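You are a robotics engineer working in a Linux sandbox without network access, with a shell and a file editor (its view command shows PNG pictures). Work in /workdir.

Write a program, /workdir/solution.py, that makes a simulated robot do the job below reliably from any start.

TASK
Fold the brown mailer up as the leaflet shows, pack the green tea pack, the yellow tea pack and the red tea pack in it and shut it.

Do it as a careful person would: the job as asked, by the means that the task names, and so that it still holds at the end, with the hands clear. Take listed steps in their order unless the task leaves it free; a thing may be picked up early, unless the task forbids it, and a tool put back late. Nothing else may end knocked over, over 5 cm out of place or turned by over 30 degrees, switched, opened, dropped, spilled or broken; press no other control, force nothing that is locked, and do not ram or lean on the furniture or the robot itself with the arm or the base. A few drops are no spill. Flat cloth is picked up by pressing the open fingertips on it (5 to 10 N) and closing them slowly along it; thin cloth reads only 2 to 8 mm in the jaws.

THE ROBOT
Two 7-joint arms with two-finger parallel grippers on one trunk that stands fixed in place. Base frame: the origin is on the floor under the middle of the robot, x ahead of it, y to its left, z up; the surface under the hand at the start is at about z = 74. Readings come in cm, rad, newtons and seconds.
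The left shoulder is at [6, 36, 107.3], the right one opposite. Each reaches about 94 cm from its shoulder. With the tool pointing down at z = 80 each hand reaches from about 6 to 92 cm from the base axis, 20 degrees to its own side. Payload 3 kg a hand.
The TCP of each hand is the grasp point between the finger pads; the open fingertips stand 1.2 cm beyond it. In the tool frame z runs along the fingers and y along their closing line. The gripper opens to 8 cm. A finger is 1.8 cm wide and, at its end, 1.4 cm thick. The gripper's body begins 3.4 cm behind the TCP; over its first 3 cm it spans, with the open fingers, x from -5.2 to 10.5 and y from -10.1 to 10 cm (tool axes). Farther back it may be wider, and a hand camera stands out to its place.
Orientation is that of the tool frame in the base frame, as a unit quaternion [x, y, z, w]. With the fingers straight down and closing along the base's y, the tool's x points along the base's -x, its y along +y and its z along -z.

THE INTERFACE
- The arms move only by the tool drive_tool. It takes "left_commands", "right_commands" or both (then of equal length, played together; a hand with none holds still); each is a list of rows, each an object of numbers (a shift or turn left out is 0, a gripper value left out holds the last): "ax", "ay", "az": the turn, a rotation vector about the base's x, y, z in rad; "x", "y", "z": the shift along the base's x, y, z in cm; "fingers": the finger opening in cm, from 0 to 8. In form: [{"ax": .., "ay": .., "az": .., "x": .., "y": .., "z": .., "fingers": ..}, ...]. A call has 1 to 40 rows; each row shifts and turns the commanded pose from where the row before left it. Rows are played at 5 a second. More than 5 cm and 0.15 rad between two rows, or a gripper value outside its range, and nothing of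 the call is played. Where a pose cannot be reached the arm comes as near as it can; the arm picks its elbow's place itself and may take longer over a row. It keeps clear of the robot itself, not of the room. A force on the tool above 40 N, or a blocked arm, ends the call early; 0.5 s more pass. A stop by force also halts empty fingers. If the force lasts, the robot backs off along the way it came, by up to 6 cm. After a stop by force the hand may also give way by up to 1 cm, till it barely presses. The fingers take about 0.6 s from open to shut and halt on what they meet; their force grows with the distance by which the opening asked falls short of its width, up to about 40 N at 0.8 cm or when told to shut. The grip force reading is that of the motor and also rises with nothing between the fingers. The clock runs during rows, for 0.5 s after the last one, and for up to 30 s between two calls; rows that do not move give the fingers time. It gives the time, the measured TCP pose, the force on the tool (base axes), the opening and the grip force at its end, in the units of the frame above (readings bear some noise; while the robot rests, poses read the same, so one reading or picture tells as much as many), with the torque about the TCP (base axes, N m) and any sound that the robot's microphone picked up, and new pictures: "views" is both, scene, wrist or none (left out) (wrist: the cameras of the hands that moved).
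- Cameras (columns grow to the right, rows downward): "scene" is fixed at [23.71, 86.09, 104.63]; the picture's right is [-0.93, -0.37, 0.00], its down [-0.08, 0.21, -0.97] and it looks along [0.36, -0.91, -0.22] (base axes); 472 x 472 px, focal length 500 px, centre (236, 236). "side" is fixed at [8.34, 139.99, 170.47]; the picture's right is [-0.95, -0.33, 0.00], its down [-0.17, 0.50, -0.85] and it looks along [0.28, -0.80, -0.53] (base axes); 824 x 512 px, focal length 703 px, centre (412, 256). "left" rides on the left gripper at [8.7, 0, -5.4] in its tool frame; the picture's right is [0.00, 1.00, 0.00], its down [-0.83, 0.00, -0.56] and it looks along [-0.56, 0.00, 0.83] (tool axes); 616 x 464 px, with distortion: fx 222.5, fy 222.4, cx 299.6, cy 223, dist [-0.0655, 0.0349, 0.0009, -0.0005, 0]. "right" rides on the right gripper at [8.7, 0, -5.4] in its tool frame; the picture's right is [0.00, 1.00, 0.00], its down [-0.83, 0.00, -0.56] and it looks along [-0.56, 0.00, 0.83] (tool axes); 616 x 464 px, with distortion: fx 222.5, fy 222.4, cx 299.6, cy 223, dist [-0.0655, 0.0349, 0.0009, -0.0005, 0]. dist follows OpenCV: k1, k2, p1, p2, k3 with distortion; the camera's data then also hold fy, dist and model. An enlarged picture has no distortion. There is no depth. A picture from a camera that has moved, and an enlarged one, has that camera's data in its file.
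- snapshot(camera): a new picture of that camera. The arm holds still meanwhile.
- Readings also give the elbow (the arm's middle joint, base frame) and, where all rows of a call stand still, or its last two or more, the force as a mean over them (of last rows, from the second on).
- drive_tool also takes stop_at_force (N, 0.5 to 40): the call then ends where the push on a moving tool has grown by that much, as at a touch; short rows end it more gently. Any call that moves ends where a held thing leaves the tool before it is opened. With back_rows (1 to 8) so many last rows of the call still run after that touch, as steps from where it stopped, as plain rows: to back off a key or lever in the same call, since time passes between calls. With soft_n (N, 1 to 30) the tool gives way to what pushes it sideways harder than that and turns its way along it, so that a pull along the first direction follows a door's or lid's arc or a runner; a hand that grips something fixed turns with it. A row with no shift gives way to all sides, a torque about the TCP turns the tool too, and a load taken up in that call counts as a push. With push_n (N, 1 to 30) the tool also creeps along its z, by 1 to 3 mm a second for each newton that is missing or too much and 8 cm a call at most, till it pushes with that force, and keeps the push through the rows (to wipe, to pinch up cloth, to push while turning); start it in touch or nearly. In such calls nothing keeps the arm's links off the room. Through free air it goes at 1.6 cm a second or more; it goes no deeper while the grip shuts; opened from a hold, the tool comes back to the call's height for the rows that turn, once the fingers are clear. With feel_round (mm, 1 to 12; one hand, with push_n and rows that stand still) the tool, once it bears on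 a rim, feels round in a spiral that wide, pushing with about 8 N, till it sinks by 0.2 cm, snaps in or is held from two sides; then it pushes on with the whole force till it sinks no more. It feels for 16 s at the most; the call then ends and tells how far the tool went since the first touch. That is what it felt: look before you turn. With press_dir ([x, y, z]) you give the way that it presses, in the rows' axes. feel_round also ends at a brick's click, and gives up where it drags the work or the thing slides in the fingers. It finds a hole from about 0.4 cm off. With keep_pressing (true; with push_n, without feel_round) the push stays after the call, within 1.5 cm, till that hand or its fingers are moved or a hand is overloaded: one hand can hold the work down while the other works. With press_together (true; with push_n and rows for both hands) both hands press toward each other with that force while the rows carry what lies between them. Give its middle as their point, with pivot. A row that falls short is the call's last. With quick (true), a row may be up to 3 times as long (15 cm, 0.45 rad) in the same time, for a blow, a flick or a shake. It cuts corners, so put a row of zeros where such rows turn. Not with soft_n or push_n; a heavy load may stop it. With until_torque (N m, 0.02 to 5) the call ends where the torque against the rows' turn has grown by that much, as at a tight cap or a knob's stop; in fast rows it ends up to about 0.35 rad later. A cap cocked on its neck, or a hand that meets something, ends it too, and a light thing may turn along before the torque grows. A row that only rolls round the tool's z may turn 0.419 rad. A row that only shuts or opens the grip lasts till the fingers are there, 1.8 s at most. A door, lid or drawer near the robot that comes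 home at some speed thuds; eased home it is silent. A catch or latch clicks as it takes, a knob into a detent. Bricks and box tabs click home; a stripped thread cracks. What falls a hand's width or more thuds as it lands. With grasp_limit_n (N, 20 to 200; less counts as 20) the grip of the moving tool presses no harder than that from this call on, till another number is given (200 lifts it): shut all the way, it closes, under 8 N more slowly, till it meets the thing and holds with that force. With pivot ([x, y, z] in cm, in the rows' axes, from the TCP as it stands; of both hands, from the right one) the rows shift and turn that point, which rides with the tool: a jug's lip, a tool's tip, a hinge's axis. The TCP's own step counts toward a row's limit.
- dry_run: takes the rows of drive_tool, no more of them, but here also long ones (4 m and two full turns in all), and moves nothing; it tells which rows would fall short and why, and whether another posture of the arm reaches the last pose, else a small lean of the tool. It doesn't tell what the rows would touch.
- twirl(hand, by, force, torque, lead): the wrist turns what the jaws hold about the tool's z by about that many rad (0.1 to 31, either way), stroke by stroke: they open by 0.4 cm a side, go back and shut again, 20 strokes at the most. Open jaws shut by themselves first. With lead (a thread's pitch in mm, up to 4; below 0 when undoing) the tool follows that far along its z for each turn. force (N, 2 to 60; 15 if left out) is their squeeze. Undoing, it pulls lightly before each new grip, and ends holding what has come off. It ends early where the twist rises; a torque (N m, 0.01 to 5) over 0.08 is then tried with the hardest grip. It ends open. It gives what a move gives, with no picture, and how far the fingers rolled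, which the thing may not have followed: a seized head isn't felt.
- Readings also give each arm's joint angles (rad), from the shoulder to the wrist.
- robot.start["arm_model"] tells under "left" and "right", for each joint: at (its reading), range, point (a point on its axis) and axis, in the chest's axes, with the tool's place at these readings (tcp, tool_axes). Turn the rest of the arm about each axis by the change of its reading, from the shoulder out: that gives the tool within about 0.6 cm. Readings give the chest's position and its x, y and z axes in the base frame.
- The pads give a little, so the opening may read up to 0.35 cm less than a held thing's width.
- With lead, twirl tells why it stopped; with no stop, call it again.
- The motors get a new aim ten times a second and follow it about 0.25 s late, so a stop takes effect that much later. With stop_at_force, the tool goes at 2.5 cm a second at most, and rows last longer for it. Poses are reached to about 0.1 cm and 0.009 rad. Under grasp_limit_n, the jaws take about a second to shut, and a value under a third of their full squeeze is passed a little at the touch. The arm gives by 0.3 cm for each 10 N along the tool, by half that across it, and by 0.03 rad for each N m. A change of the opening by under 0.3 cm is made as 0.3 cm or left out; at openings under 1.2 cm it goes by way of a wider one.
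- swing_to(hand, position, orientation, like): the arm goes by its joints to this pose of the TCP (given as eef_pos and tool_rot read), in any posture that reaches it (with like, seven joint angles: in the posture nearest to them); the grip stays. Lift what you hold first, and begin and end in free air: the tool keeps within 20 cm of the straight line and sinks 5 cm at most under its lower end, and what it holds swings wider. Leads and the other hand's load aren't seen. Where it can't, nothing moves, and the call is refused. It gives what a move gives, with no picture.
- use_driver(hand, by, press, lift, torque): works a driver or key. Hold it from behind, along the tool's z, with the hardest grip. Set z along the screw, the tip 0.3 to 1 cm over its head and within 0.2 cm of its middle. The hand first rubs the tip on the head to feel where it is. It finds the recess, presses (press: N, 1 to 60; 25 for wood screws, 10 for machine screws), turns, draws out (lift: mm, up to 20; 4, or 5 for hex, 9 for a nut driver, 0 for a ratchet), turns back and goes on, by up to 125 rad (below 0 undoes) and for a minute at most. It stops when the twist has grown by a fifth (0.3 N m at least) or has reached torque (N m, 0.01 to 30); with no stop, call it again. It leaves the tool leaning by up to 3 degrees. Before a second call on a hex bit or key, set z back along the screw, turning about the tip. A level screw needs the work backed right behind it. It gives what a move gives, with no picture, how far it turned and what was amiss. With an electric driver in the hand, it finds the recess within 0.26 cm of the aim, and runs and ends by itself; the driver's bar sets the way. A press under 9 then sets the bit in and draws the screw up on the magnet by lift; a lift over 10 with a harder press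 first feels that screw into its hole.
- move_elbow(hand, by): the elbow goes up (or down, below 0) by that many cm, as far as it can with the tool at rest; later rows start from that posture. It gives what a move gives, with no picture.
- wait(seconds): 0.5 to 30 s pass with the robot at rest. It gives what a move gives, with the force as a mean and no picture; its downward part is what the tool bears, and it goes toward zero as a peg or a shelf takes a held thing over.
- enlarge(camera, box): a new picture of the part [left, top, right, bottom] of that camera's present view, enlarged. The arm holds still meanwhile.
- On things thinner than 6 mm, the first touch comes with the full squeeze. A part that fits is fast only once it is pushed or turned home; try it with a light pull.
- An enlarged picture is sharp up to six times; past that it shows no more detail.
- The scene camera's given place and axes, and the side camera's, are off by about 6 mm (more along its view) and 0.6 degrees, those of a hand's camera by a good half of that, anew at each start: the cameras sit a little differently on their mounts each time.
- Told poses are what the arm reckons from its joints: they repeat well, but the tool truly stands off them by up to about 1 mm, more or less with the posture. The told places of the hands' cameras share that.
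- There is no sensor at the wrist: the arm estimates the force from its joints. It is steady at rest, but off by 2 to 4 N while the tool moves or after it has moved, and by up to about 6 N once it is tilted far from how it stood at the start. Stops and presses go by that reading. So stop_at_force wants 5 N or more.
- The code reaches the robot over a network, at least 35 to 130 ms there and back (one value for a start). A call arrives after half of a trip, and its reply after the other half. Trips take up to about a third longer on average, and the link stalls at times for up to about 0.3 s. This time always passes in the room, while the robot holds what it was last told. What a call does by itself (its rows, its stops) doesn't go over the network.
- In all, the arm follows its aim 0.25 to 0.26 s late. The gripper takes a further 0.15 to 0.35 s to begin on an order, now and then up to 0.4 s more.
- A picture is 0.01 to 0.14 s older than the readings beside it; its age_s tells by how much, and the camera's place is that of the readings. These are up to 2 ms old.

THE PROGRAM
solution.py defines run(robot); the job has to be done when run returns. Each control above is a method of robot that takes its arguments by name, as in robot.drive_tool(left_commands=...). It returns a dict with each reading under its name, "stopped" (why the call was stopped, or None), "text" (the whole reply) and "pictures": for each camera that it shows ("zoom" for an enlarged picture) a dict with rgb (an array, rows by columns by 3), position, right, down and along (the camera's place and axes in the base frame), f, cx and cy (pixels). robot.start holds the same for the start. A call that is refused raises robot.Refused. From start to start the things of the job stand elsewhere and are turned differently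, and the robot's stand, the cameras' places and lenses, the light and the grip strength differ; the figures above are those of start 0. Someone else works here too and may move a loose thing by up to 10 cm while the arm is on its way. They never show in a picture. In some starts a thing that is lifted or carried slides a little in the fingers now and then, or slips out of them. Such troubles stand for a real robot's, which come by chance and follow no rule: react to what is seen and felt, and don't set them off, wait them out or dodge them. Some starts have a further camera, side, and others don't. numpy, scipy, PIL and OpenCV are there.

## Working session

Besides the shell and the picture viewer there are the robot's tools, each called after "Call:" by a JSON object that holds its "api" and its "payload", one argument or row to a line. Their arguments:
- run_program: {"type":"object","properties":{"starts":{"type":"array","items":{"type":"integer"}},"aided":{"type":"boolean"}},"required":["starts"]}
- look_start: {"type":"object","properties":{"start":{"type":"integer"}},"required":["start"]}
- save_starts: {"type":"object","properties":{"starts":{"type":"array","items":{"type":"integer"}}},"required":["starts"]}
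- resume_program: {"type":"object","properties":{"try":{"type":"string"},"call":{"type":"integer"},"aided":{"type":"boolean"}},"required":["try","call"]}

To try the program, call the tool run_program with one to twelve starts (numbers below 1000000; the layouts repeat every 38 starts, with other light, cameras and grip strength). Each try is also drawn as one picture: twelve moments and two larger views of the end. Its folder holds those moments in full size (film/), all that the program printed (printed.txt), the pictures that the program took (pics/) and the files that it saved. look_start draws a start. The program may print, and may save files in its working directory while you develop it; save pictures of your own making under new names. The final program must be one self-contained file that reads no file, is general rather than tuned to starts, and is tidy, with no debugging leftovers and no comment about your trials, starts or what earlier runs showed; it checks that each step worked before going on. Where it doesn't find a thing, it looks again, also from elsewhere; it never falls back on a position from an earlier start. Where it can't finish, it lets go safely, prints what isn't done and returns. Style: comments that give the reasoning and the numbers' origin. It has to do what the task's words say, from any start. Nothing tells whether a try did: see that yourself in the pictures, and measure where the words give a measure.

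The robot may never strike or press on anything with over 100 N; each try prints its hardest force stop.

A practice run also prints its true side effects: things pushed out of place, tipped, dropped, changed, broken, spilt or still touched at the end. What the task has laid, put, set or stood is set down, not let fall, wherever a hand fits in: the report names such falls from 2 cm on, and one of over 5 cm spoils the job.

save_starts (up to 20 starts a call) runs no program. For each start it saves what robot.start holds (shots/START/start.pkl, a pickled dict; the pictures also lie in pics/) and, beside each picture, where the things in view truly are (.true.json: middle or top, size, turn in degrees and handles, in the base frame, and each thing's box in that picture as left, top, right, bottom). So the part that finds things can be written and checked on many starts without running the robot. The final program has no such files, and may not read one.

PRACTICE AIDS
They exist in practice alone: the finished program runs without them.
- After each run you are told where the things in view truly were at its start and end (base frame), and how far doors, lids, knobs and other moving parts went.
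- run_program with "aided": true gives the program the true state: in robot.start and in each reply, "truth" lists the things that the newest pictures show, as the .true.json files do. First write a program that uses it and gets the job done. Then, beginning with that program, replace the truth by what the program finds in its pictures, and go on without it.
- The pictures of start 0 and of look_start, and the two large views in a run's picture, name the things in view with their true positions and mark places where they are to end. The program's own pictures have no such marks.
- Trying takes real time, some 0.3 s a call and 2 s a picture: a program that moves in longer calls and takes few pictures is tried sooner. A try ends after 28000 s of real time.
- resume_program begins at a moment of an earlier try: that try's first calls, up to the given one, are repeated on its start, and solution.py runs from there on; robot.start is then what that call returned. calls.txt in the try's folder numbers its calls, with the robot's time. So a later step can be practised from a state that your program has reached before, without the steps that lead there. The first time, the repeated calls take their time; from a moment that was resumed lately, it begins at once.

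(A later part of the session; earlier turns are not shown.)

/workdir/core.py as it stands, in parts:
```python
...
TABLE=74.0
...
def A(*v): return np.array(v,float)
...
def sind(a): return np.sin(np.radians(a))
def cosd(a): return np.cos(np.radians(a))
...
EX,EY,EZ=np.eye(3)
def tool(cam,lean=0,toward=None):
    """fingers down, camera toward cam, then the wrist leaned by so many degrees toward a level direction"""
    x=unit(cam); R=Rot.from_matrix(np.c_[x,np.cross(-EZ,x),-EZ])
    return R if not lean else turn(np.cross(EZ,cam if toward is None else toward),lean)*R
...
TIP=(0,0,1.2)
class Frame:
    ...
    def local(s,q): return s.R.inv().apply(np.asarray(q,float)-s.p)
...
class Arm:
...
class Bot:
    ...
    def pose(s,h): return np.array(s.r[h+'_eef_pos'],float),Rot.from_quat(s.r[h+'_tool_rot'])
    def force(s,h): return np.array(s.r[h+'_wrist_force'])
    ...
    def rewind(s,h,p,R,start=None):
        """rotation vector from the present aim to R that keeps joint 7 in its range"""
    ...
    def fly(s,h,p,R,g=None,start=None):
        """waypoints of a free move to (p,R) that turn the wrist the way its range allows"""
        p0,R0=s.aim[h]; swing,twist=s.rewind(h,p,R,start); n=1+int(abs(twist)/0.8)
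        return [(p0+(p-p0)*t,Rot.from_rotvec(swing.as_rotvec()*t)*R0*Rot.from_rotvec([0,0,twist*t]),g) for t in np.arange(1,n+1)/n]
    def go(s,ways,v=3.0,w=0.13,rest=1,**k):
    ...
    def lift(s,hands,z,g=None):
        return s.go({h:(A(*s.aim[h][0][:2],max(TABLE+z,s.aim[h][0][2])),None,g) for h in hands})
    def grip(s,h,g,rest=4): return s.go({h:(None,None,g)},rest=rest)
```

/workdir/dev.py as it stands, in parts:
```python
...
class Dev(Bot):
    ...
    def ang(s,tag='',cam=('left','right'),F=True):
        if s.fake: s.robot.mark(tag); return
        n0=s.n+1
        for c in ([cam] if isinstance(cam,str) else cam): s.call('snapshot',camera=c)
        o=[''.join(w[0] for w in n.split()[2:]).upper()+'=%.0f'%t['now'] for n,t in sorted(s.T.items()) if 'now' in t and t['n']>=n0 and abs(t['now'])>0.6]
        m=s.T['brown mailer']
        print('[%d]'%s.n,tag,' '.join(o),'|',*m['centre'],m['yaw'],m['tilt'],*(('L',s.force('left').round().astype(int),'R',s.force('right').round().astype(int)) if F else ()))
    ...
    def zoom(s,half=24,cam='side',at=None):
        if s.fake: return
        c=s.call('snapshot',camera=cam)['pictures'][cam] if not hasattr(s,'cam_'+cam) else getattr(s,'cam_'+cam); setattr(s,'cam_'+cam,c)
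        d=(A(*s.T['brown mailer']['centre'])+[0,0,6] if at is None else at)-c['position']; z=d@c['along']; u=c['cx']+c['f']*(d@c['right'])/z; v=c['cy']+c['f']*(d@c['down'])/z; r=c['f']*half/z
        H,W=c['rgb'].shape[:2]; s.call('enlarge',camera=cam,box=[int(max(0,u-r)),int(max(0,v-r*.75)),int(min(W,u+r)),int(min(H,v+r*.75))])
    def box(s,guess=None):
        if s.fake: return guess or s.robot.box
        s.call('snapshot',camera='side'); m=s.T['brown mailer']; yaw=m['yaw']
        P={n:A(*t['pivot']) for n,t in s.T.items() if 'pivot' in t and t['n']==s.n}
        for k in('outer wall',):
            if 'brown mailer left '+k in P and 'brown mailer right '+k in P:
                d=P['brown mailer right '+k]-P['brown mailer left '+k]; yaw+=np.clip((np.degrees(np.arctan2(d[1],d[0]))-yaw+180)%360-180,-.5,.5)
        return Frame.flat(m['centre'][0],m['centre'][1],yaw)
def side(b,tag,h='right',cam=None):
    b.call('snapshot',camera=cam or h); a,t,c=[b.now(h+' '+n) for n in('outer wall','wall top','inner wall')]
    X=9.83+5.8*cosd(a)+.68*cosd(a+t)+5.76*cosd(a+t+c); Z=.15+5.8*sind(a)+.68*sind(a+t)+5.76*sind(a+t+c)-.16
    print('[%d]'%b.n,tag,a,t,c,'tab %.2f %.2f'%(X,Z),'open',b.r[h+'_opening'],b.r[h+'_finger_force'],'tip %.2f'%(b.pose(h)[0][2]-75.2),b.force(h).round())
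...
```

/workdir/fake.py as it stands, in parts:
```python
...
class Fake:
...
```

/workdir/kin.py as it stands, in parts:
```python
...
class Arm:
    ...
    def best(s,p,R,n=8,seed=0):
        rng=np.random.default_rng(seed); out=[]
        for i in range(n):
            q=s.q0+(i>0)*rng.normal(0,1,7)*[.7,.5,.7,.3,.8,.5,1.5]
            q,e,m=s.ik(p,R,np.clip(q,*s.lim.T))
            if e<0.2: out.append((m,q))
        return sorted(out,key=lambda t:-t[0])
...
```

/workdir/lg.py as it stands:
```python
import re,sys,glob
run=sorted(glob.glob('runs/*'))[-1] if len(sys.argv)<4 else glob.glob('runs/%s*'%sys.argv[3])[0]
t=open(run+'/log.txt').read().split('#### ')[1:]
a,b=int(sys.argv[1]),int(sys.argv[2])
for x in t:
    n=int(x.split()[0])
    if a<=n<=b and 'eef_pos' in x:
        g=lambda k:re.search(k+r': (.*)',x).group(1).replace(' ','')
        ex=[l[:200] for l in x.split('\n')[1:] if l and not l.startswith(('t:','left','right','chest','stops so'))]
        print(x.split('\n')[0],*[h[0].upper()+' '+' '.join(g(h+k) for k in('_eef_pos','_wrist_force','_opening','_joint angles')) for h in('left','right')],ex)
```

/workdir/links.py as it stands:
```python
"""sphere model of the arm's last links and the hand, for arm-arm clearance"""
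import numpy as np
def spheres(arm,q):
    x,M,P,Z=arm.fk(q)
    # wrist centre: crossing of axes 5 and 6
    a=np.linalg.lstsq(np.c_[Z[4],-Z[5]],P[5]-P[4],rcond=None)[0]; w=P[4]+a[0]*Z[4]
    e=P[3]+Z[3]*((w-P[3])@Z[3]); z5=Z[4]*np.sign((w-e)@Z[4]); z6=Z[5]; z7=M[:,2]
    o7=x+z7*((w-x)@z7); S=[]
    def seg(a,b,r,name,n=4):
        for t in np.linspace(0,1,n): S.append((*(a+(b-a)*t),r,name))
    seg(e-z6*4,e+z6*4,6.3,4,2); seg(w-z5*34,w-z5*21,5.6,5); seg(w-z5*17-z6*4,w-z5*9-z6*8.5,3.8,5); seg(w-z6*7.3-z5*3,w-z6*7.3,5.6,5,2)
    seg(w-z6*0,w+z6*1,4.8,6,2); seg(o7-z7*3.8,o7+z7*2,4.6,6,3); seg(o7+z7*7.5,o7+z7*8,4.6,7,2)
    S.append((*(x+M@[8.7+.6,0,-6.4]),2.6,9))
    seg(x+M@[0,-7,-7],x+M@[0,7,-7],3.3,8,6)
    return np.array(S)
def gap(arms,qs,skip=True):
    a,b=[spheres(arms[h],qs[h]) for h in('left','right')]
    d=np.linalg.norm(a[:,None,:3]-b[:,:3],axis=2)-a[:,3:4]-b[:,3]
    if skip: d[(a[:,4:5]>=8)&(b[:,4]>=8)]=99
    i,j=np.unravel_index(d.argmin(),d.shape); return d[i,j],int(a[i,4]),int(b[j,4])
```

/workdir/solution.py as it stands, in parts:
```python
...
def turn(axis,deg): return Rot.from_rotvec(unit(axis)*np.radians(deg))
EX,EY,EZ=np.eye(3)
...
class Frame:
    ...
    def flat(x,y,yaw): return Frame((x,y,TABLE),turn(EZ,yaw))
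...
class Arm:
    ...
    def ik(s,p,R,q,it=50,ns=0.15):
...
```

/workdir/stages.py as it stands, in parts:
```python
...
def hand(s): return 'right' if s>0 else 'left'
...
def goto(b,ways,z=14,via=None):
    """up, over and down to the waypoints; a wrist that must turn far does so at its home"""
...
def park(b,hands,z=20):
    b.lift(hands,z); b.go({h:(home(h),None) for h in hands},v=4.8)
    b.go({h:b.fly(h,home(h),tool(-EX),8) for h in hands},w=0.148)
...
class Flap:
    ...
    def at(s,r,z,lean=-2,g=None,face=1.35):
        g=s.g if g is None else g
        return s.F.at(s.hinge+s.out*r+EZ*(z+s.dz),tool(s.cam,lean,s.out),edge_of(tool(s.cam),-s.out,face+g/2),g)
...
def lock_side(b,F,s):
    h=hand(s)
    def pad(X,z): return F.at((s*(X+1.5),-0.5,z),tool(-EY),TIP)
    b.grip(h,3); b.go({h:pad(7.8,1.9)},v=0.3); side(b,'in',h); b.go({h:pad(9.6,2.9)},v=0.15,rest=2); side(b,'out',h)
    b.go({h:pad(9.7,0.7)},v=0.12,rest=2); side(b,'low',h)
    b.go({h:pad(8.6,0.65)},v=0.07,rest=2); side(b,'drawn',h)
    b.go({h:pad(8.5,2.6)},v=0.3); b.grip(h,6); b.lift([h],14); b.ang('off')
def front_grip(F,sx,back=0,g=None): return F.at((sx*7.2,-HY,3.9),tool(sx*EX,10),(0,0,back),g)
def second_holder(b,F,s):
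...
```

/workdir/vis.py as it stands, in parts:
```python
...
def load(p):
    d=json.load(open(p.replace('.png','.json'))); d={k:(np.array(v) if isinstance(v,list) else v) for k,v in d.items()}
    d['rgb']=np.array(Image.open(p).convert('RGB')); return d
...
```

Call:
{"api": "resume_program", "payload": {
  "try": "runs/052_start26",
  "call": 182,
  "aided": true
}}

```text
start 26: the program ran to its end; ended at 316 s after 17 calls; force stops 0; side effects: parcel front is still touched; picture: runs/053_start26/film.png
truly, at the start (base frame, cm): brown mailer middle [59.0, -10.0, 74.1], turned -91.0 degrees; green tea pack middle [79.3, 19.6, 75.5], turned -99.0 degrees; brown mailer inside top [59.4, -10.0, 74.3], turned -91.0 degrees; yellow tea pack middle [70.9, -37.1, 75.5], turned 90.0 degrees; red tea pack middle [87.6, -27.3, 75.5], turned 176.0 degrees; brown mailer left inner wall middle [59.3, 9.1, 74.1], turned to 0.0 degrees (shut 90.0, open 0.0); brown mailer left wall top middle [59.2, 5.9, 74.1], turned to 0.0 degrees (shut 90.0, open 0.0); brown mailer left front ear middle [50.5, 2.2, 74.1], turned to -0.0 degrees (shut 90.0, open 0.0); brown mailer left outer wall middle [59.2, 2.7, 74.1], turned to -0.0 degrees (shut 90.0, open 0.0); brown mailer left back ear middle [67.8, 2.0, 74.1], turned to 0.0 degrees (shut 90.0, open 0.0); brown mailer front wall middle [50.3, -9.9, 74.1], turned to -0.0 degrees (shut 90.0, open 0.0); brown mailer right front ear middle [50.2, -22.0, 74.1], turned to -0.0 degrees (shut 90.0, open 0.0); brown mailer right inner wall middle [58.8, -29.2, 74.1], turned to 0.0 degrees (shut 90.0, open 0.0); brown mailer right wall top middle [58.8, -26.0, 74.1], turned to 0.0 degrees (shut 90.0, open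 0.0); brown mailer back wall middle [67.8, -10.1, 74.1], turned to -0.0 degrees (shut 90.0, open 0.0); brown mailer left lid wing middle [76.7, 0.6, 74.1], turned to 0.0 degrees (shut 90.0, open 0.0)
truly, at the end (base frame, cm): brown mailer middle [56.8, 0.3, 74.2], turned -104.0 degrees; green tea pack middle [79.3, 19.6, 75.5], turned -99.0 degrees; brown mailer inside top [57.1, 0.2, 74.3], turned -104.0 degrees; yellow tea pack middle [70.9, -37.1, 75.5], turned 90.0 degrees; red tea pack middle [87.6, -27.3, 75.5], turned 176.0 degrees; brown mailer right inner wall middle [54.6, -8.6, 77.1], turned to 88.7 degrees (shut 90.0, open 0.0); brown mailer right outer wall middle [54.4, -9.3, 77.1], turned to 89.5 degrees (shut 90.0, open 0.0); brown mailer right wall top middle [54.5, -9.0, 80.0], turned to 90.5 degrees (shut 90.0, open 0.0); brown mailer left lid wing middle [65.2, 9.3, 85.8], turned to 0.0 degrees (shut 90.0, open 0.0); brown mailer front wall middle [51.0, 1.7, 77.1], turned to 89.7 degrees (shut 90.0, open 0.0); brown mailer left inner wall middle [59.3, 10.6, 80.4], turned to 60.3 degrees (shut 90.0, open 0.0); brown mailer left wall top middle [60.0, 13.2, 79.1], turned to 48.0 degrees (shut 90.0, open 0.0); brown mailer left front ear middle [55.9, 10.3, 77.0], turned to 88.7 degrees (shut 90.0, open 0.0); brown mailer left outer wall middle [59.6, 11.6, 76.5], turned to 51.7 degrees (shut 90.0, open 0.0); brown mailer left back ear middle [62.3, 8.7, 77.0], turned to 88.7 degrees (shut 90.0, open 0.0); brown mailer lid middle [62.6, -1.2, 85.7], turned to 0.1 degrees (shut 90.0, open 0.0)
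truly, parts that move: brown mailer left inner wall turns from 90 (shut) to 0 (open) degrees: 0 at the start, 0 to 102.8 on the way, 60.3 at the end; brown mailer left wall top turns from 90 (shut) to 0 (open) degrees: 0 at the start, 0 to 89 on the way, 48 at the end; brown mailer left front ear turns from 90 (shut) to 0 (open) degrees: -0 at the start, -0 to 90.2 on the way, 88.7 at the end; brown mailer left outer wall turns from 90 (shut) to 0 (open) degrees: -0 at the start, -0 to 90.4 on the way, 51.7 at the end; brown mailer left back ear turns from 90 (shut) to 0 (open) degrees: 0 at the start, 0 to 90.4 on the way, 88.7 at the end; brown mailer front wall turns from 90 (shut) to 0 (open) degrees: -0 at the start, -0 to 91.3 on the way, 89.7 at the end; brown mailer right front ear turns from 90 (shut) to 0 (open) degrees: -0 at the start, -0 to 89.5 on the way, 89.5 at the end; brown mailer right inner wall turns from 90 (shut) to 0 (open) degrees: 0 at the start, 0 to 88.7 on the way, 88.7 at the end
[4] in 88.8 88.3 73.9 tab 7.40 0.38 open 3.02 0.9 tip 1.89 [ 0.  2. -3.]
[6] out 89.3 72.9 99.6 tab 8.43 0.30 open 3.12 4.4 tip 2.84 [-3. -5. -4.]
[8] low 89.3 72.4 100.7 tab 8.49 0.29 open 3.15 5.4 tip 1.62 [-7. -9. 22.]
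[10] drawn 90.4 70.4 102.8 tab 8.51 0.29 open 3.02 1.2 tip 1.64 [-1.  8. 22.]
[15] off FW=90 LBE=89 LFE=89 LIW=60 LOW=52 LWT=48 RFE=90 RIW=89 ROW=90 RWT=90 | 56.8 0.3 74.2 -104.0 0 L [-1  4 -2] R [0 0 2]
```

```bash
cd /workdir; python3 - <<'E'
s=open('stages.py').read()
i=s.index("    b.grip(h,3); b.go({h:pad(7.8"); j=s.index("def front_grip")
s=s[:i]+"""    b.grip(h,3); b.go({h:pad(7.8,1.8)},v=0.3); side(b,'in',h)
    for X,z in (9.0,1.95),(9.5,2.05),(10.0,2.15),(10.4,2.25): b.go({h:pad(X,z)},v=0.15,rest=2); side(b,'out %.1f'%X,h)
    b.go({h:pad(10.0,0.7)},v=0.12,rest=2); side(b,'low',h)
    b.go({h:pad(8.6,0.65)},v=0.07,rest=2); side(b,'drawn',h)
    b.go({h:pad(8.5,2.6)},v=0.3); b.grip(h,6); b.lift([h],14); b.ang('off')
"""+s[j:]
open('stages.py','w').write(s)
E
./mk
```

```text
(no output)
```

Call:
{"api": "resume_program", "payload": {
  "try": "runs/052_start26",
  "call": 182,
  "aided": true
}}

```text
start 26: the program ran to its end; ended at 320 s after 23 calls; force stops 0; side effects: parcel front is still touched; picture: runs/054_start26/film.png
truly, at the start (base frame, cm): brown mailer middle [59.0, -10.0, 74.1], turned -91.0 degrees; green tea pack middle [79.3, 19.6, 75.5], turned -99.0 degrees; brown mailer inside top [59.4, -10.0, 74.3], turned -91.0 degrees; yellow tea pack middle [70.9, -37.1, 75.5], turned 90.0 degrees; red tea pack middle [87.6, -27.3, 75.5], turned 176.0 degrees; brown mailer left inner wall middle [59.3, 9.1, 74.1], turned to 0.0 degrees (shut 90.0, open 0.0); brown mailer left wall top middle [59.2, 5.9, 74.1], turned to 0.0 degrees (shut 90.0, open 0.0); brown mailer left front ear middle [50.5, 2.2, 74.1], turned to -0.0 degrees (shut 90.0, open 0.0); brown mailer left outer wall middle [59.2, 2.7,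 74.1], turned to -0.0 degrees (shut 90.0, open 0.0); brown mailer left back ear middle [67.8, 2.0, 74.1], turned to 0.0 degrees (shut 90.0, open 0.0); brown mailer front wall middle [50.3, -9.9, 74.1], turned to -0.0 degrees (shut 90.0, open 0.0); brown mailer right front ear middle [50.2, -22.0, 74.1], turned to -0.0 degrees (shut 90.0, open 0.0); brown mailer right inner wall middle [58.8, -29.2, 74.1], turned to 0.0 degrees (shut 90.0, open 0.0); brown mailer right wall top middle [58.8, -26.0, 74.1], turned to 0.0 degrees (shut 90.0, open 0.0); brown mailer back wall middle [67.8, -10.1, 74.1], turned to -0.0 degrees (shut 90.0, open 0.0); brown mailer left lid wing middle [76.7, 0.6, 74.1], turned to 0.0 degrees (shut 90.0, open 0.0)
truly, at the end (base frame, cm): brown mailer middle [56.7, 0.3, 74.2], turned -104.0 degrees; green tea pack middle [79.3, 19.6, 75.5], turned -99.0 degrees; brown mailer inside top [57.1, 0.2, 74.3], turned -104.0 degrees; yellow tea pack middle [70.9, -37.1, 75.5], turned 90.0 degrees; red tea pack middle [87.6, -27.3, 75.5], turned 176.0 degrees; brown mailer right inner wall middle [54.5, -8.6, 77.1], turned to 88.8 degrees (shut 90.0, open 0.0); brown mailer right outer wall middle [54.3, -9.3, 77.1], turned to 89.5 degrees (shut 90.0, open 0.0); brown mailer right wall top middle [54.4, -9.0, 80.0], turned to 90.5 degrees (shut 90.0, open 0.0); brown mailer left lid wing middle [65.2, 9.3, 85.8], turned to 0.0 degrees (shut 90.0, open 0.0); brown mailer front wall middle [51.0, 1.7, 77.0], turned to 90.1 degrees (shut 90.0, open 0.0); brown mailer left wall top middle [59.0, 9.5, 80.0], turned to 87.6 degrees (shut 90.0, open 0.0); brown mailer left inner wall middle [58.9, 9.1, 77.1], turned to 91.7 degrees (shut 90.0, open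 0.0); brown mailer left outer wall middle [59.1, 9.8, 77.1], turned to 89.5 degrees (shut 90.0, open 0.0); brown mailer left back ear middle [62.2, 8.7, 76.9], turned to 89.5 degrees (shut 90.0, open 0.0); brown mailer lid middle [62.6, -1.2, 85.7], turned to 0.1 degrees (shut 90.0, open 0.0); brown mailer tuck flap middle [62.6, -1.2, 94.0], turned to -0.0 degrees (shut 90.0, open 0.0)
truly, parts that move: brown mailer left inner wall turns from 90 (shut) to 0 (open) degrees: 0 at the start, 0 to 110 on the way, 91.7 at the end; brown mailer left wall top turns from 90 (shut) to 0 (open) degrees: 0 at the start, 0 to 89.6 on the way, 87.6 at the end; brown mailer left front ear turns from 90 (shut) to 0 (open) degrees: -0 at the start, -0 to 90.1 on the way, 89.5 at the end; brown mailer left outer wall turns from 90 (shut) to 0 (open) degrees: -0 at the start, -0 to 90.5 on the way, 89.5 at the end; brown mailer left back ear turns from 90 (shut) to 0 (open) degrees: 0 at the start, 0 to 89.5 on the way, 89.5 at the end; brown mailer front wall turns from 90 (shut) to 0 (open) degrees: -0 at the start, -0 to 90.1 on the way, 90.1 at the end; brown mailer right front ear turns from 90 (shut) to 0 (open) degrees: -0 at the start, -0 to -0 on the way, -0 at the end; brown mailer right inner wall turns from 90 (shut) to 0 (open) degrees: 0 at the start, 0 to 88.8 on the way, 88.8 at the end
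[4] in 88.9 89.6 73.4 tab 7.47 0.33 open 2.99 0.6 tip 1.81 [ 0.  2. -1.]
[6] out 9.0 88.9 82.9 83.7 tab 7.83 0.31 open 3.12 4.2 tip 1.91 [-4. -5. -1.]
[8] out 9.5 89.2 74.6 96.8 tab 8.32 0.30 open 3.12 5.6 tip 2.03 [-4. -6. -1.]
[10] out 10.0 89.9 69.4 109.2 tab 9.05 0.27 open 3.12 4.7 tip 2.15 [-4. -6. -3.]
[12] out 10.4 90.0 70.1 110.0 tab 9.20 0.26 open 3.17 5.8 tip 2.22 [-6. -9. -3.]
  ~ 13 heard: click, click
[14] low 89.6 82.6 97.8 tab 9.20 0.12 open 3.07 3.6 tip 1.52 [-7. -4. 16.]
[16] drawn 90.5 88.6 91.8 tab 9.19 0.04 open 2.99 0.0 tip 1.44 [ 2.  9. 15.]
[21] off FW=90 LBE=90 LFE=90 LIW=92 LOW=90 LWT=88 RIW=89 ROW=90 RWT=90 | 56.7 0.3 74.2 -104.0 0 L [ 2  2 -2] R [-1  0  1]
```

```bash
cd /workdir; python3 - <<'E'
s=open('stages.py').read()
i=s.index("    b.grip(h,3); b.go({h:pad(7.8"); j=s.index("def front_grip")
s=s[:i]+"""    b.grip(h,3); b.go({h:pad(7.8,1.8)},v=0.3)
    b.go({h:pad(10.4,2.25)},v=0.15,rest=2); side(b,'out',h)
    b.go({h:pad(10.1,0.7)},v=0.12,rest=2); side(b,'low',h)
    b.go({h:pad(8.8,0.65)},v=0.07,rest=2); side(b,'drawn',h)
    b.go({h:pad(8.5,2.6)},v=0.3); b.grip(h,6); b.lift([h],14); b.ang('off')
"""+s[j:]
open('stages.py','w').write(s)
E
tail -1 runs/054_start26/calls.txt
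cat > e.py <<'E'
def run(robot):
    b=Dev(robot); h='left'
    b.grip('right',3); b.lift(['right'],14); park(b,['right']); F=b.box(); print(F.p,F.yaw)
    P=lambda X,z,g=None:F.at((X,0,z),tool(-EY),TIP,g)
    b.go({h:P(-2,12,4)}); b.go({h:P(-2,1.85)},v=1); b.go({h:P(-6.5,1.85)},v=.3,rest=2); G=b.box(); print('gap',b.r['left_opening'],F.local(G.p),F.local(b.pose(h)[0]))
    b.go({h:P(-4,1.85)}); b.go({h:P(-4,4.6)}); b.go({h:P(-8.5,4.6)},v=.3,rest=2); G=b.box(); print(F.local(G.p),F.local(b.pose(h)[0]))
    b.go({h:P(-4,4.6)}); b.lift([h],14); b.zoom()
E
./mk
```

```text
205 320.4 s enlarge
```

Call:
{"api": "resume_program", "payload": {
  "try": "runs/054_start26",
  "call": 204,
  "aided": true
}}

```text
start 26: the program ran to its end; ended at 347 s after 18 calls; force stops 0; side effects: none; picture: runs/055_start26/film.png
truly, at the start (base frame, cm): brown mailer middle [59.0, -10.0, 74.1], turned -91.0 degrees; green tea pack middle [79.3, 19.6, 75.5], turned -99.0 degrees; brown mailer inside top [59.4, -10.0, 74.3], turned -91.0 degrees; yellow tea pack middle [70.9, -37.1, 75.5], turned 90.0 degrees; red tea pack middle [87.6, -27.3, 75.5], turned 176.0 degrees; brown mailer left inner wall middle [59.3, 9.1, 74.1], turned to 0.0 degrees (shut 90.0, open 0.0); brown mailer left wall top middle [59.2, 5.9, 74.1], turned to 0.0 degrees (shut 90.0, open 0.0); brown mailer left front ear middle [50.5, 2.2, 74.1], turned to -0.0 degrees (shut 90.0, open 0.0); brown mailer left outer wall middle [59.2, 2.7, 74.1], turned to -0.0 degrees (shut 90.0, open 0.0); brown mailer left back ear middle [67.8, 2.0, 74.1], turned to 0.0 degrees (shut 90.0, open 0.0); brown mailer front wall middle [50.3, -9.9, 74.1], turned to -0.0 degrees (shut 90.0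, open 0.0); brown mailer right front ear middle [50.2, -22.0, 74.1], turned to -0.0 degrees (shut 90.0, open 0.0); brown mailer right inner wall middle [58.8, -29.2, 74.1], turned to 0.0 degrees (shut 90.0, open 0.0); brown mailer right wall top middle [58.8, -26.0, 74.1], turned to 0.0 degrees (shut 90.0, open 0.0); brown mailer back wall middle [67.8, -10.1, 74.1], turned to -0.0 degrees (shut 90.0, open 0.0); brown mailer left lid wing middle [76.7, 0.6, 74.1], turned to 0.0 degrees (shut 90.0, open 0.0)
truly, at the end (base frame, cm): brown mailer middle [57.4, 3.1, 74.1], turned -105.0 degrees; green tea pack middle [79.3, 19.6, 75.5], turned -99.0 degrees; brown mailer inside top [57.8, 3.0, 74.3], turned -105.0 degrees; yellow tea pack middle [70.9, -37.1, 75.5], turned 90.0 degrees; red tea pack middle [87.6, -27.3, 75.5], turned 176.0 degrees; brown mailer lid middle [63.2, 1.6, 85.7], turned to 0.1 degrees (shut 90.0, open 0.0); brown mailer tuck flap middle [63.2, 1.6, 94.0], turned to -0.0 degrees (shut 90.0, open 0.0); brown mailer left wall top middle [59.8, 12.3, 80.0], turned to 87.5 degrees (shut 90.0, open 0.0); brown mailer left lid wing middle [66.0, 12.0, 85.8], turned to 0.0 degrees (shut 90.0, open 0.0); brown mailer back wall middle [63.1, 1.6, 77.1], turned to 89.5 degrees (shut 90.0, open 0.0); brown mailer front wall middle [51.7, 4.7, 77.0], turned to 90.1 degrees (shut 90.0, open 0.0); brown mailer right wall top middle [54.9, -6.1, 79.9], turned to 90.5 degrees (shut 90.0, open 0.0); brown mailer left inner wall middle [59.7, 12.0, 77.1], turned to 91.7 degrees (shut 90.0, open 0.0); brown mailer right lid wing middle [60.3, -8.9, 85.8], turned to 0.3 degrees (shut 90.0, open 0.0); brown mailer left outer wall middle [59.9, 12.7, 77.1],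 turned to 89.5 degrees (shut 90.0, open 0.0); brown mailer left back ear middle [63.0, 11.5, 76.9], turned to 89.5 degrees (shut 90.0, open 0.0)
truly, parts that move: brown mailer left inner wall turns from 90 (shut) to 0 (open) degrees: 0 at the start, 0 to 110 on the way, 91.7 at the end; brown mailer left wall top turns from 90 (shut) to 0 (open) degrees: 0 at the start, 0 to 89.6 on the way, 87.5 at the end; brown mailer left front ear turns from 90 (shut) to 0 (open) degrees: -0 at the start, -0 to 90.1 on the way, 89.5 at the end; brown mailer left outer wall turns from 90 (shut) to 0 (open) degrees: -0 at the start, -0 to 90.5 on the way, 89.5 at the end; brown mailer left back ear turns from 90 (shut) to 0 (open) degrees: 0 at the start, 0 to 89.5 on the way, 89.5 at the end; brown mailer front wall turns from 90 (shut) to 0 (open) degrees: -0 at the start, -0 to 90.1 on the way, 90.1 at the end; brown mailer right front ear turns from 90 (shut) to 0 (open) degrees: -0 at the start, -0 to -0 on the way, -0 at the end; brown mailer right inner wall turns from 90 (shut) to 0 (open) degrees: 0 at the start, 0 to 88.8 on the way, 88.8 at the end
[56.7  0.3 74. ] -104.0
gap 3.98 [-1.96452283  0.02549626  0.        ] [-6.47811298  0.0235007   3.06      ]
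[-2.88617336e+00  1.82570071e-03  0.00000000e+00] [-8.45481014 -0.0261814   5.79      ]
```

```bash
cd /workdir
cat >> stages.py <<'E'
def take_pack(b,h,P,yaw):
    d=A(-sind(yaw),cosd(yaw),0); p=A(P[0],P[1],TABLE+1.55+1.2)
    R=min((tool(d),tool(-d)),key=lambda R:abs(b.rewind(h,p,R)[1]))
    goto(b,{h:(p+[0,0,3],R,7)},via=False); b.go({h:(p,R)},v=1); f0=b.force(h); b.grip(h,0); b.lift([h],12); print('pack',b.r[h+'_opening'],b.force(h)-f0)
def in_box(F,X,z,g=None): return F.at((X,-0.1,z),tool(-EY),TIP,g)
def put_pack(b,h,F,X,to=None):
    goto(b,{h:in_box(F,X,9)},z=12,via=False); b.go({h:in_box(F,X,2.1)},v=1)
    if to is not None: X=to; b.go({h:in_box(F,X,2.1)},v=0.4)
    b.go({h:in_box(F,X,1.85)},v=0.2); b.grip(h,4.5); b.go({h:in_box(F,X,4.5)},v=1)
def push_packs(b,h,F):
    b.grip(h,0); b.go({h:[in_box(F,3.9,4.5),in_box(F,3.9,1.9)]},v=1.5); b.go({h:in_box(F,1.7,1.9)},v=0.4); b.go({h:in_box(F,2.5,1.9)})
def pack_all(b,F):
    def P(c): t=b.T[c+' tea pack']; return t['centre'],t['yaw']
    def show(): G=b.box(); b.ang(); print(G.p,G.yaw,[(G.local(P(c)[0]).round(1),P(c)[1]) for c in('green','yellow','red')]); return G
    take_pack(b,'left',*P('green')); put_pack(b,'left',F,-4.1); b.lift(['left'],12); park(b,['left']); F=show()
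    take_pack(b,'right',*P('yellow')); put_pack(b,'right',F,1.8,0); push_packs(b,'right',F); b.lift(['right'],12); F=show()
    take_pack(b,'right',*P('red')); put_pack(b,'right',F,4.15); b.lift(['right'],12); park(b,['right']); show()
E
cat > e.py <<'E'
def run(robot):
    b=Dev(robot); h='left'
    b.grip('right',3); b.lift(['right'],14); park(b,['right','left']); F=b.box(); pack_all(b,F); b.zoom()
E
./mk
```

```text
(no output)
```

Call:
{"api": "resume_program", "payload": {
  "try": "runs/054_start26",
  "call": 204,
  "aided": true
}}

```text
start 26: the program ran to its end; ended at 413 s after 70 calls; force stops 0; side effects: tea jasmine on the floor; tea jasmine was dropped, not set down; picture: runs/056_start26/film.png
truly, at the start (base frame, cm): brown mailer middle [59.0, -10.0, 74.1], turned -91.0 degrees; green tea pack middle [79.3, 19.6, 75.5], turned -99.0 degrees; brown mailer inside top [59.4, -10.0, 74.3], turned -91.0 degrees; yellow tea pack middle [70.9, -37.1, 75.5], turned 90.0 degrees; red tea pack middle [87.6, -27.3, 75.5], turned 176.0 degrees; brown mailer left inner wall middle [59.3, 9.1, 74.1], turned to 0.0 degrees (shut 90.0, open 0.0); brown mailer left wall top middle [59.2, 5.9, 74.1], turned to 0.0 degrees (shut 90.0, open 0.0); brown mailer left front ear middle [50.5, 2.2, 74.1], turned to -0.0 degrees (shut 90.0, open 0.0); brown mailer left outer wall middle [59.2, 2.7, 74.1], turned to -0.0 degrees (shut 90.0, open 0.0); brown mailer left back ear middle [67.8, 2.0, 74.1], turned to 0.0 degrees (shut 90.0, open 0.0); brown mailer front wall middle [50.3, -9.9, 74.1], turned to -0.0 degrees (shut 90.0, open 0.0); brown mailer right front ear middle [50.2, -22.0, 74.1], turned to -0.0 degrees (shut 90.0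, open 0.0); brown mailer right inner wall middle [58.8, -29.2, 74.1], turned to 0.0 degrees (shut 90.0, open 0.0); brown mailer right wall top middle [58.8, -26.0, 74.1], turned to 0.0 degrees (shut 90.0, open 0.0); brown mailer back wall middle [67.8, -10.1, 74.1], turned to -0.0 degrees (shut 90.0, open 0.0); brown mailer left lid wing middle [76.7, 0.6, 74.1], turned to 0.0 degrees (shut 90.0, open 0.0)
truly, at the end (base frame, cm): brown mailer middle [47.0, -11.5, 8.3], turned -84.0 degrees; green tea pack middle [57.6, 4.2, 75.5], turned -104.0 degrees; brown mailer inside top [46.6, -11.5, 8.5], turned -84.0 degrees; yellow tea pack middle [32.6, 19.1, 1.5], turned -31.0 degrees; red tea pack middle [87.6, -27.3, 75.5], turned 176.0 degrees
truly, parts that move: brown mailer left inner wall turns from 90 (shut) to 0 (open) degrees: 0 at the start, 0 to 91.7 on the way, 91.7 at the end; brown mailer left wall top turns from 90 (shut) to 0 (open) degrees: 0 at the start, 0 to 87.6 on the way, 87.5 at the end; brown mailer left front ear turns from 90 (shut) to 0 (open) degrees: -0 at the start, -0 to 89.5 on the way, 89.5 at the end; brown mailer left outer wall turns from 90 (shut) to 0 (open) degrees: -0 at the start, -0 to 89.5 on the way, 89.5 at the end; brown mailer left back ear turns from 90 (shut) to 0 (open) degrees: 0 at the start, 0 to 89.5 on the way, 89.5 at the end; brown mailer front wall turns from 90 (shut) to 0 (open) degrees: -0 at the start, -0 to 90.1 on the way, 90.1 at the end; brown mailer right front ear turns from 90 (shut) to 0 (open) degrees: -0 at the start, -0 to -0 on the way, -0 at the end; brown mailer right inner wall turns from 90 (shut) to 0 (open) degrees: 0 at the start, 0 to 88.8 on the way, 88.8 at the end
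pack 3.85 [0.9 0.4 1.5]
  ~ 15 heard: thud, thud
[26]   | 47.3 -11.6 8.2 -84.0 124 L [ 2  3 -4] R [ 0  0 -1]
[ 47.3 -11.6  74. ] -84.0 [(array([-14.6,  11.9,   1.5]), -104.0), (array([27.8, 20.8,  1.5]), 90.0), (array([19.8, 38.4,  1.5]), 176.0)]
pack 3.85 [-0.3  0.8 -1.6]
  ~ 39 heard: thud
[48]   | 47.0 -11.5 8.3 -84.0 125 L [ 2  3 -2] R [ 0  0 -1]
[ 47.  -11.5  74. ] -84.0 [(array([-14.5,  12.2,   1.5]), -104.0), (array([-31.9, -11.1, -72.5]), -31.0), (array([20. , 38.7,  1.5]), 176.0)]
  !! 50 ['right hand out of reach, approached as far as the arm can: row 10 (row 10: the arm is stretched; short by 1.4 cm and 0.052 rad)']
  !! 51 ['right hand out of reach, approached as far as the arm can: row 1 (row 1: the arm is stretched; short by 1.0 cm and 0.0 rad)']
  !! 52 ['right hand out of reach, approached as far as the arm can: row 2 (row 2: the arm is stretched; short by 0.7 cm and 0.0 rad)']
pack 0.0 [-0.5 -0.1 -4.1]
[68]   | 47.0 -11.5 8.3 -84.0 125 L [ 1  2 -2] R [ 1 -1  0]
[ 47.  -11.5  74. ] -84.0 [(array([-14.5,  12.2,   1.5]), -104.0), (array([-31.9, -11.1, -72.5]), -31.0), (array([20. , 38.7,  1.5]), 176.0)]
```

```bash
cd /workdir; python3 - <<'E'
s=open('stages.py').read()
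i=s.index("def take_pack"); j=s.index("def in_box")
s=s[:i]+'''def gate(F,h): return F((27 if h=='right' else -27,-2,13.2))
def take_pack(b,h,P,yaw):
    d=A(-sind(yaw),cosd(yaw),0); p=A(P[0],P[1],TABLE+1.55+1.2); out=(p-b.arm[h].pt[0])*[1,1,0]; far=np.linalg.norm(out); out/=far
    p-=out*np.clip(far-80.5,0,1.6); top=p+[0,0,5]-out*np.clip(far-78,0,2)
    R=min((tool(d),tool(-d)),key=lambda R:abs(b.rewind(h,p,R)[1]))
    goto(b,{h:(top,R,8)},z=8,via=False); b.go({h:[(p+[0,0,2],R),(p,R)]},v=1); b.grip(h,0); b.go({h:(top,R)}); print('pack',b.r[h+'_opening'])
'''+s[j:]
s=s.replace("    goto(b,{h:in_box(F,X,9)},z=12,via=False);","    b.go({h:b.fly(h,gate(F,h),in_box(F,0,0)[1])}); b.go({h:in_box(F,X,9)});")
s=s.replace("b.lift(['right'],12); F=show()","b.lift(['right'],12); b.go({'right':(gate(F,'right'),None)}); F=show()")
open('stages.py','w').write(s)
E
./mk
```

```text
(no output)
```

Call:
{"api": "resume_program", "payload": {
  "try": "runs/054_start26",
  "call": 204,
  "aided": true
}}

```text
start 26: the program ran to its end; ended at 420 s after 68 calls; force stops 0; side effects: none; picture: runs/057_start26/film.png
truly, at the start (base frame, cm): brown mailer middle [59.0, -10.0, 74.1], turned -91.0 degrees; green tea pack middle [79.3, 19.6, 75.5], turned -99.0 degrees; brown mailer inside top [59.4, -10.0, 74.3], turned -91.0 degrees; yellow tea pack middle [70.9, -37.1, 75.5], turned 90.0 degrees; red tea pack middle [87.6, -27.3, 75.5], turned 176.0 degrees; brown mailer left inner wall middle [59.3, 9.1, 74.1], turned to 0.0 degrees (shut 90.0, open 0.0); brown mailer left wall top middle [59.2, 5.9, 74.1], turned to 0.0 degrees (shut 90.0, open 0.0); brown mailer left front ear middle [50.5, 2.2, 74.1], turned to -0.0 degrees (shut 90.0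, open 0.0); brown mailer left outer wall middle [59.2, 2.7, 74.1], turned to -0.0 degrees (shut 90.0, open 0.0); brown mailer left back ear middle [67.8, 2.0, 74.1], turned to 0.0 degrees (shut 90.0, open 0.0); brown mailer front wall middle [50.3, -9.9, 74.1], turned to -0.0 degrees (shut 90.0, open 0.0); brown mailer right front ear middle [50.2, -22.0, 74.1], turned to -0.0 degrees (shut 90.0, open 0.0); brown mailer right inner wall middle [58.8, -29.2, 74.1], turned to 0.0 degrees (shut 90.0, open 0.0); brown mailer right wall top middle [58.8, -26.0, 74.1], turned to 0.0 degrees (shut 90.0, open 0.0); brown mailer back wall middle [67.8, -10.1, 74.1], turned to -0.0 degrees (shut 90.0, open 0.0); brown mailer left lid wing middle [76.7, 0.6, 74.1], turned to 0.0 degrees (shut 90.0, open 0.0)
truly, at the end (base frame, cm): brown mailer middle [56.7, 0.3, 74.1], turned -104.0 degrees; green tea pack middle [58.1, 6.0, 75.8], turned -104.0 degrees; brown mailer inside top [57.1, 0.2, 74.3], turned -104.0 degrees; yellow tea pack middle [57.0, 2.0, 75.8], turned 76.0 degrees; red tea pack middle [87.6, -27.3, 75.5], turned 176.0 degrees; brown mailer right lid wing middle [59.9, -11.7, 85.8], turned to 0.3 degrees (shut 90.0, open 0.0); brown mailer right wall top middle [54.4, -9.0, 79.9], turned to 90.5 degrees (shut 90.0, open 0.0); brown mailer left wall top middle [59.0, 9.5, 80.0], turned to 87.5 degrees (shut 90.0, open 0.0); brown mailer left lid wing middle [65.1, 9.3, 85.8], turned to 0.0 degrees (shut 90.0, open 0.0); brown mailer right outer wall middle [54.3, -9.3, 77.1], turned to 89.5 degrees (shut 90.0, open 0.0); brown mailer right inner wall middle [54.5, -8.6, 77.1], turned to 88.8 degrees (shut 90.0, open 0.0); brown mailer left outer wall middle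 [59.1, 9.8, 77.1], turned to 89.5 degrees (shut 90.0, open 0.0); brown mailer left inner wall middle [58.9, 9.2, 77.1], turned to 91.7 degrees (shut 90.0, open 0.0); brown mailer left back ear middle [62.2, 8.7, 76.9], turned to 89.5 degrees (shut 90.0, open 0.0); brown mailer tuck flap middle [62.6, -1.2, 94.0], turned to -0.0 degrees (shut 90.0, open 0.0); brown mailer lid middle [62.5, -1.2, 85.7], turned to 0.1 degrees (shut 90.0, open 0.0)
truly, parts that move: brown mailer left inner wall turns from 90 (shut) to 0 (open) degrees: 0 at the start, 0 to 91.7 on the way, 91.7 at the end; brown mailer left wall top turns from 90 (shut) to 0 (open) degrees: 0 at the start, 0 to 87.6 on the way, 87.5 at the end; brown mailer left front ear turns from 90 (shut) to 0 (open) degrees: -0 at the start, -0 to 89.5 on the way, 89.5 at the end; brown mailer left outer wall turns from 90 (shut) to 0 (open) degrees: -0 at the start, -0 to 89.5 on the way, 89.5 at the end; brown mailer left back ear turns from 90 (shut) to 0 (open) degrees: 0 at the start, 0 to 89.5 on the way, 89.5 at the end; brown mailer front wall turns from 90 (shut) to 0 (open) degrees: -0 at the start, -0 to 90.1 on the way, 90.1 at the end; brown mailer right front ear turns from 90 (shut) to 0 (open) degrees: -0 at the start, -0 to -0 on the way, -0 at the end; brown mailer right inner wall turns from 90 (shut) to 0 (open) degrees: 0 at the start, 0 to 88.8 on the way, 88.8 at the end
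pack 3.85
[25]  LBE=90 LIW=92 LOW=90 LWT=88 RIW=89 ROW=90 RWT=90 | 56.7 0.3 74.1 -104.0 0 L [ 2  4 -3] R [0 1 0]
[56.7  0.3 74. ] -104.1068047370731 [(array([-4.1, -0. ,  1.8]), -104.0), (array([32.8, 22.9,  1.5]), 90.0), (array([19.2, 36.7,  1.5]), 176.0)]
pack 3.85
[47]  BW=90 FW=90 LOW=90 LWT=88 RIW=89 ROW=90 RWT=90 | 56.7 0.3 74.1 -104.0 0 L [ 1  4 -2] R [1 1 0]
[56.7  0.3 74. ] -104.1068047370731 [(array([-5.9, -0. ,  1.8]), -104.0), (array([-1.7, -0.1,  1.8]), 76.0), (array([19.2, 36.7,  1.5]), 176.0)]
  !! 51 ['right hand out of reach, approached as far as the arm can: row 4 (row 4: the arm is stretched; short by 0.4 cm and 0.0 rad)']
pack 0.0
[66]  LBE=90 LIW=92 LOW=90 LWT=88 RIW=89 ROW=90 RWT=90 | 56.7 0.3 74.1 -104.0 0 L [ 2  2 -3] R [0 1 0]
[56.7  0.3 74. ] -104.1068047370731 [(array([-5.9, -0. ,  1.8]), -104.0), (array([-1.7, -0.1,  1.8]), 76.0), (array([19.2, 36.7,  1.5]), 176.0)]
```

```bash
cd /workdir; python3 lg.py 49 54 | sed 's/ L .* R / R /' | cut -c1-260; python3 - <<'E'
import pickle,numpy as np,json,glob
from core import *
s=pickle.load(open('shots/26/start.pkl','rb')); a=Arm(s,'right'); print(a.pt[:2],a.lim.T)
E
```

```text
49 drive_tool R [84.19,-27.79,81.99] [-0.6,0.2,-0.8] 7.98 [0.241,1.148,-0.26,0.916,0.258,1.108,1.66] []
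50 drive_tool R [84.19,-27.77,81.8] [0.5,0.6,0.1] 7.98 [0.243,1.15,-0.258,0.92,0.258,1.103,1.658] []
51 drive_tool R [85.85,-27.57,78.97] [0.6,0.4,0.2] 7.98 [0.166,1.438,-0.223,0.447,0.223,1.269,1.71] []
52 drive_tool R [85.84,-27.62,79.06] [0.0,1.1,0.4] 0.0 [0.164,1.429,-0.216,0.461,0.223,1.265,1.707] []
53 drive_tool R [83.99,-27.69,81.82] [0.9,-0.9,-0.2] 0.0 [0.175,1.124,-0.127,0.948,0.14,1.08,1.693] []
54 drive_tool R [48.21,-25.44,87.27] [0.5,-0.3,-0.5] 0.0 [0.134,0.054,0.11,2.615,-0.01,0.478,0.497] []
[[  5.9828 -36.0112 107.3   ]
 [  5.9828 -36.0112 107.3   ]] [[-2.86234 -1.72788 -2.86234  0.10472 -2.86234 -0.57596 -3.64774]
 [ 2.86234  1.72788  2.86234  3.03687  2.86234  3.12414  2.07694]]
```

```bash
cd /workdir; python3 - <<'E'
s=open('stages.py').read()
i=s.index("    p-=out*np.clip(far-80.5"); j=s.index("def in_box")
s=s[:i]+'''    R=min((tool(d),tool(-d)),key=lambda R:abs(b.rewind(h,p,R)[1])); up=A(0,0,1)
    if far>77:
        L=turn(np.cross(out,EZ),np.clip((far-76)*2.5,0,20))*R; q=p-out*(far-72)
        goto(b,{h:(p+4*up,L,8)},z=8,via=False); b.go({h:(p,L)},v=1); b.grip(h,0); b.go({h:[(p+0.8*up,L),(q+0.8*up,L),(q+0.2*up,L)]},v=1.5); b.grip(h,8); p=q
    goto(b,{h:(p+4*up,R,8)},z=7,via=False); b.go({h:(p,R)},v=1); b.grip(h,0); b.lift([h],8); print('pack',b.r[h+'_opening'])
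'''+s[j:]
open('stages.py','w').write(s)
E
cat > e.py <<'E'
def run(robot):
    b=Dev(robot); F=b.box()
    take_pack(b,'right',(87.6,-27.3),176); put_pack(b,'right',F,4.15); b.lift(['right'],12); park(b,['right']); G=b.box(); b.ang(); print([G.local(b.T[c+' tea pack']['centre']).round(1) for c in('green','yellow','red')])
    b.zoom()
E
./mk
cat > /tmp/f.py <<'E'
import sys; sys.path.insert(0,'/workdir')
from fake import *
G={}; exec(open('solution.py').read(),G); globals().update({k:v for k,v in G.items() if k[0]!='_'})
for box in (56.7,0.3,-104),(50,0,-100),(56,0,-92):
  F=Frame.flat(*box); r=Fake(F); print(box)
  for s in(1,-1):
    h=hand(s); a=r.arm[h]
    for e in(0,10,20):
      o=[]
      for cam in(1,-1):
        R=tool(cam*s*-EX,90-e,s*EX)
        for P in (s*14,7,12.5),(s*5.3,4.3,12.5):
            p,RR,_=F.at(P,R); q=a.q0.copy(); q[6]=-0.8; best=max((a.ik(p,RR,np.r_[a.q0[:4],j5,1.5,j7],60) for j5 in(-1.5,1.5) for j7 in(-2.5,-.8,.8)),key=lambda x:x[1]); o.append('%5.2f'%best[1]+str(best[0][[4,5,6]].round(1)))
      print(h,e,R.apply(EX).round(1),*o)
E
python3 /tmp/f.py
```

```text
(56.7, 0.3, -104)
right 0 [ 0.  0. -1.]  0.87[1.7 1.3 0.3]  0.91[1.8 1.2 0.3]  0.83[ 1.8  1.4 -2.8]  0.79[ 1.9  1.3 -2.9]
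right 10 [ 0.2  0.  -1. ]  0.84[1.7 1.2 0.4]  0.88[1.8 1.  0.3]  0.84[ 1.7  1.2 -2.7]  0.87[ 1.9  1.1 -2.8]
right 20 [ 0.3  0.  -0.9]  0.82[1.7 1.  0.5]  0.88[1.8 0.8 0.4]  0.82[ 1.7  1.  -2.7]  0.88[ 1.8  0.9 -2.7]
left 0 [-0.  0. -1.]  0.75[1.3 1.6 0.7]  0.84[1.4 1.5 0.6]  0.74[ 1.2  1.6 -2.5]  0.83[ 1.3  1.5 -2.5]
left 10 [-0.2  0.  -1. ]  0.85[1.2 1.5 0.7]  0.94[1.3 1.4 0.6]  0.84[ 1.2  1.5 -2.4]  0.93[ 1.3  1.3 -2.5]
left 20 [-0.3  0.  -0.9]  0.93[1.2 1.4 0.7]  1.02[1.3 1.3 0.7]  0.93[ 1.1  1.3 -2.4]  1.01[ 1.2  1.2 -2.4]
(50, 0, -100)
right 0 [ 0.  0. -1.]  0.74[1.7 1.4 0.3]  0.75[1.8 1.3 0.2]  0.74[ 1.7  1.5 -2.9]  0.74[ 1.9  1.4 -2.9]
right 10 [ 0.2  0.  -1. ]  0.70[1.7 1.2 0.3]  0.72[1.8 1.1 0.3]  0.70[ 1.7  1.3 -2.8]  0.72[ 1.9  1.2 -2.8]
right 20 [ 0.3  0.  -0.9]  0.68[1.6 1.1 0.4]  0.71[1.8 0.9 0.4]  0.68[ 1.6  1.1 -2.7]  0.71[ 1.8  1.  -2.7]
left 0 [-0.  0. -1.]  0.96[1.4 1.6 0.5]  1.01[1.5 1.4 0.4]  0.95[ 1.3  1.5 -2.6]  0.94[ 1.5  1.4 -2.7]
left 10 [-0.2  0.  -1. ]  1.05[1.3 1.4 0.5]  0.98[1.5 1.3 0.5]  1.05[ 1.3  1.4 -2.6]  0.98[ 1.4  1.3 -2.7]
left 20 [-0.3  0.  -0.9]  1.05[1.3 1.3 0.6]  0.95[1.4 1.2 0.6]  1.04[ 1.2  1.2 -2.5]  0.95[ 1.4  1.1 -2.6]
(56, 0, -92)
right 0 [ 0.  0. -1.]  0.97[1.5 1.4 0.5]  0.98[1.6 1.3 0.4]  0.97[ 1.5  1.4 -2.7]  0.94[ 1.8  1.5 -2.7]
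right 10 [ 0.2  0.  -1. ]  1.05[1.5 1.3 0.5]  1.01[1.6 1.1 0.5]  1.03[ 1.4  1.2 -2.6]  1.00[ 1.7  1.3 -2.6]
right 20 [ 0.3  0.  -0.9]  1.02[1.4 1.1 0.6]  0.99[1.5 1.  0.6]  1.02[ 1.5  1.3 -2.6]  0.99[ 1.5  1.  -2.6]
left 0 [-0.  0. -1.]  0.93[1.5 1.5 0.5]  0.96[1.6 1.4 0.5]  0.93[ 1.4  1.5 -2.6]  0.96[ 1.6  1.4 -2.7]
left 10 [-0.2  0.  -1. ]  1.03[1.4 1.4 0.6]  1.06[1.5 1.2 0.5]  1.02[ 1.4  1.3 -2.6]  1.03[ 1.5  1.2 -2.6]
left 20 [-0.3  0.  -0.9]  1.10[1.4 1.2 0.6]  1.04[1.5 1.1 0.6]  1.10[ 1.3  1.2 -2.5]  1.04[ 1.5  1.1 -2.5]
```

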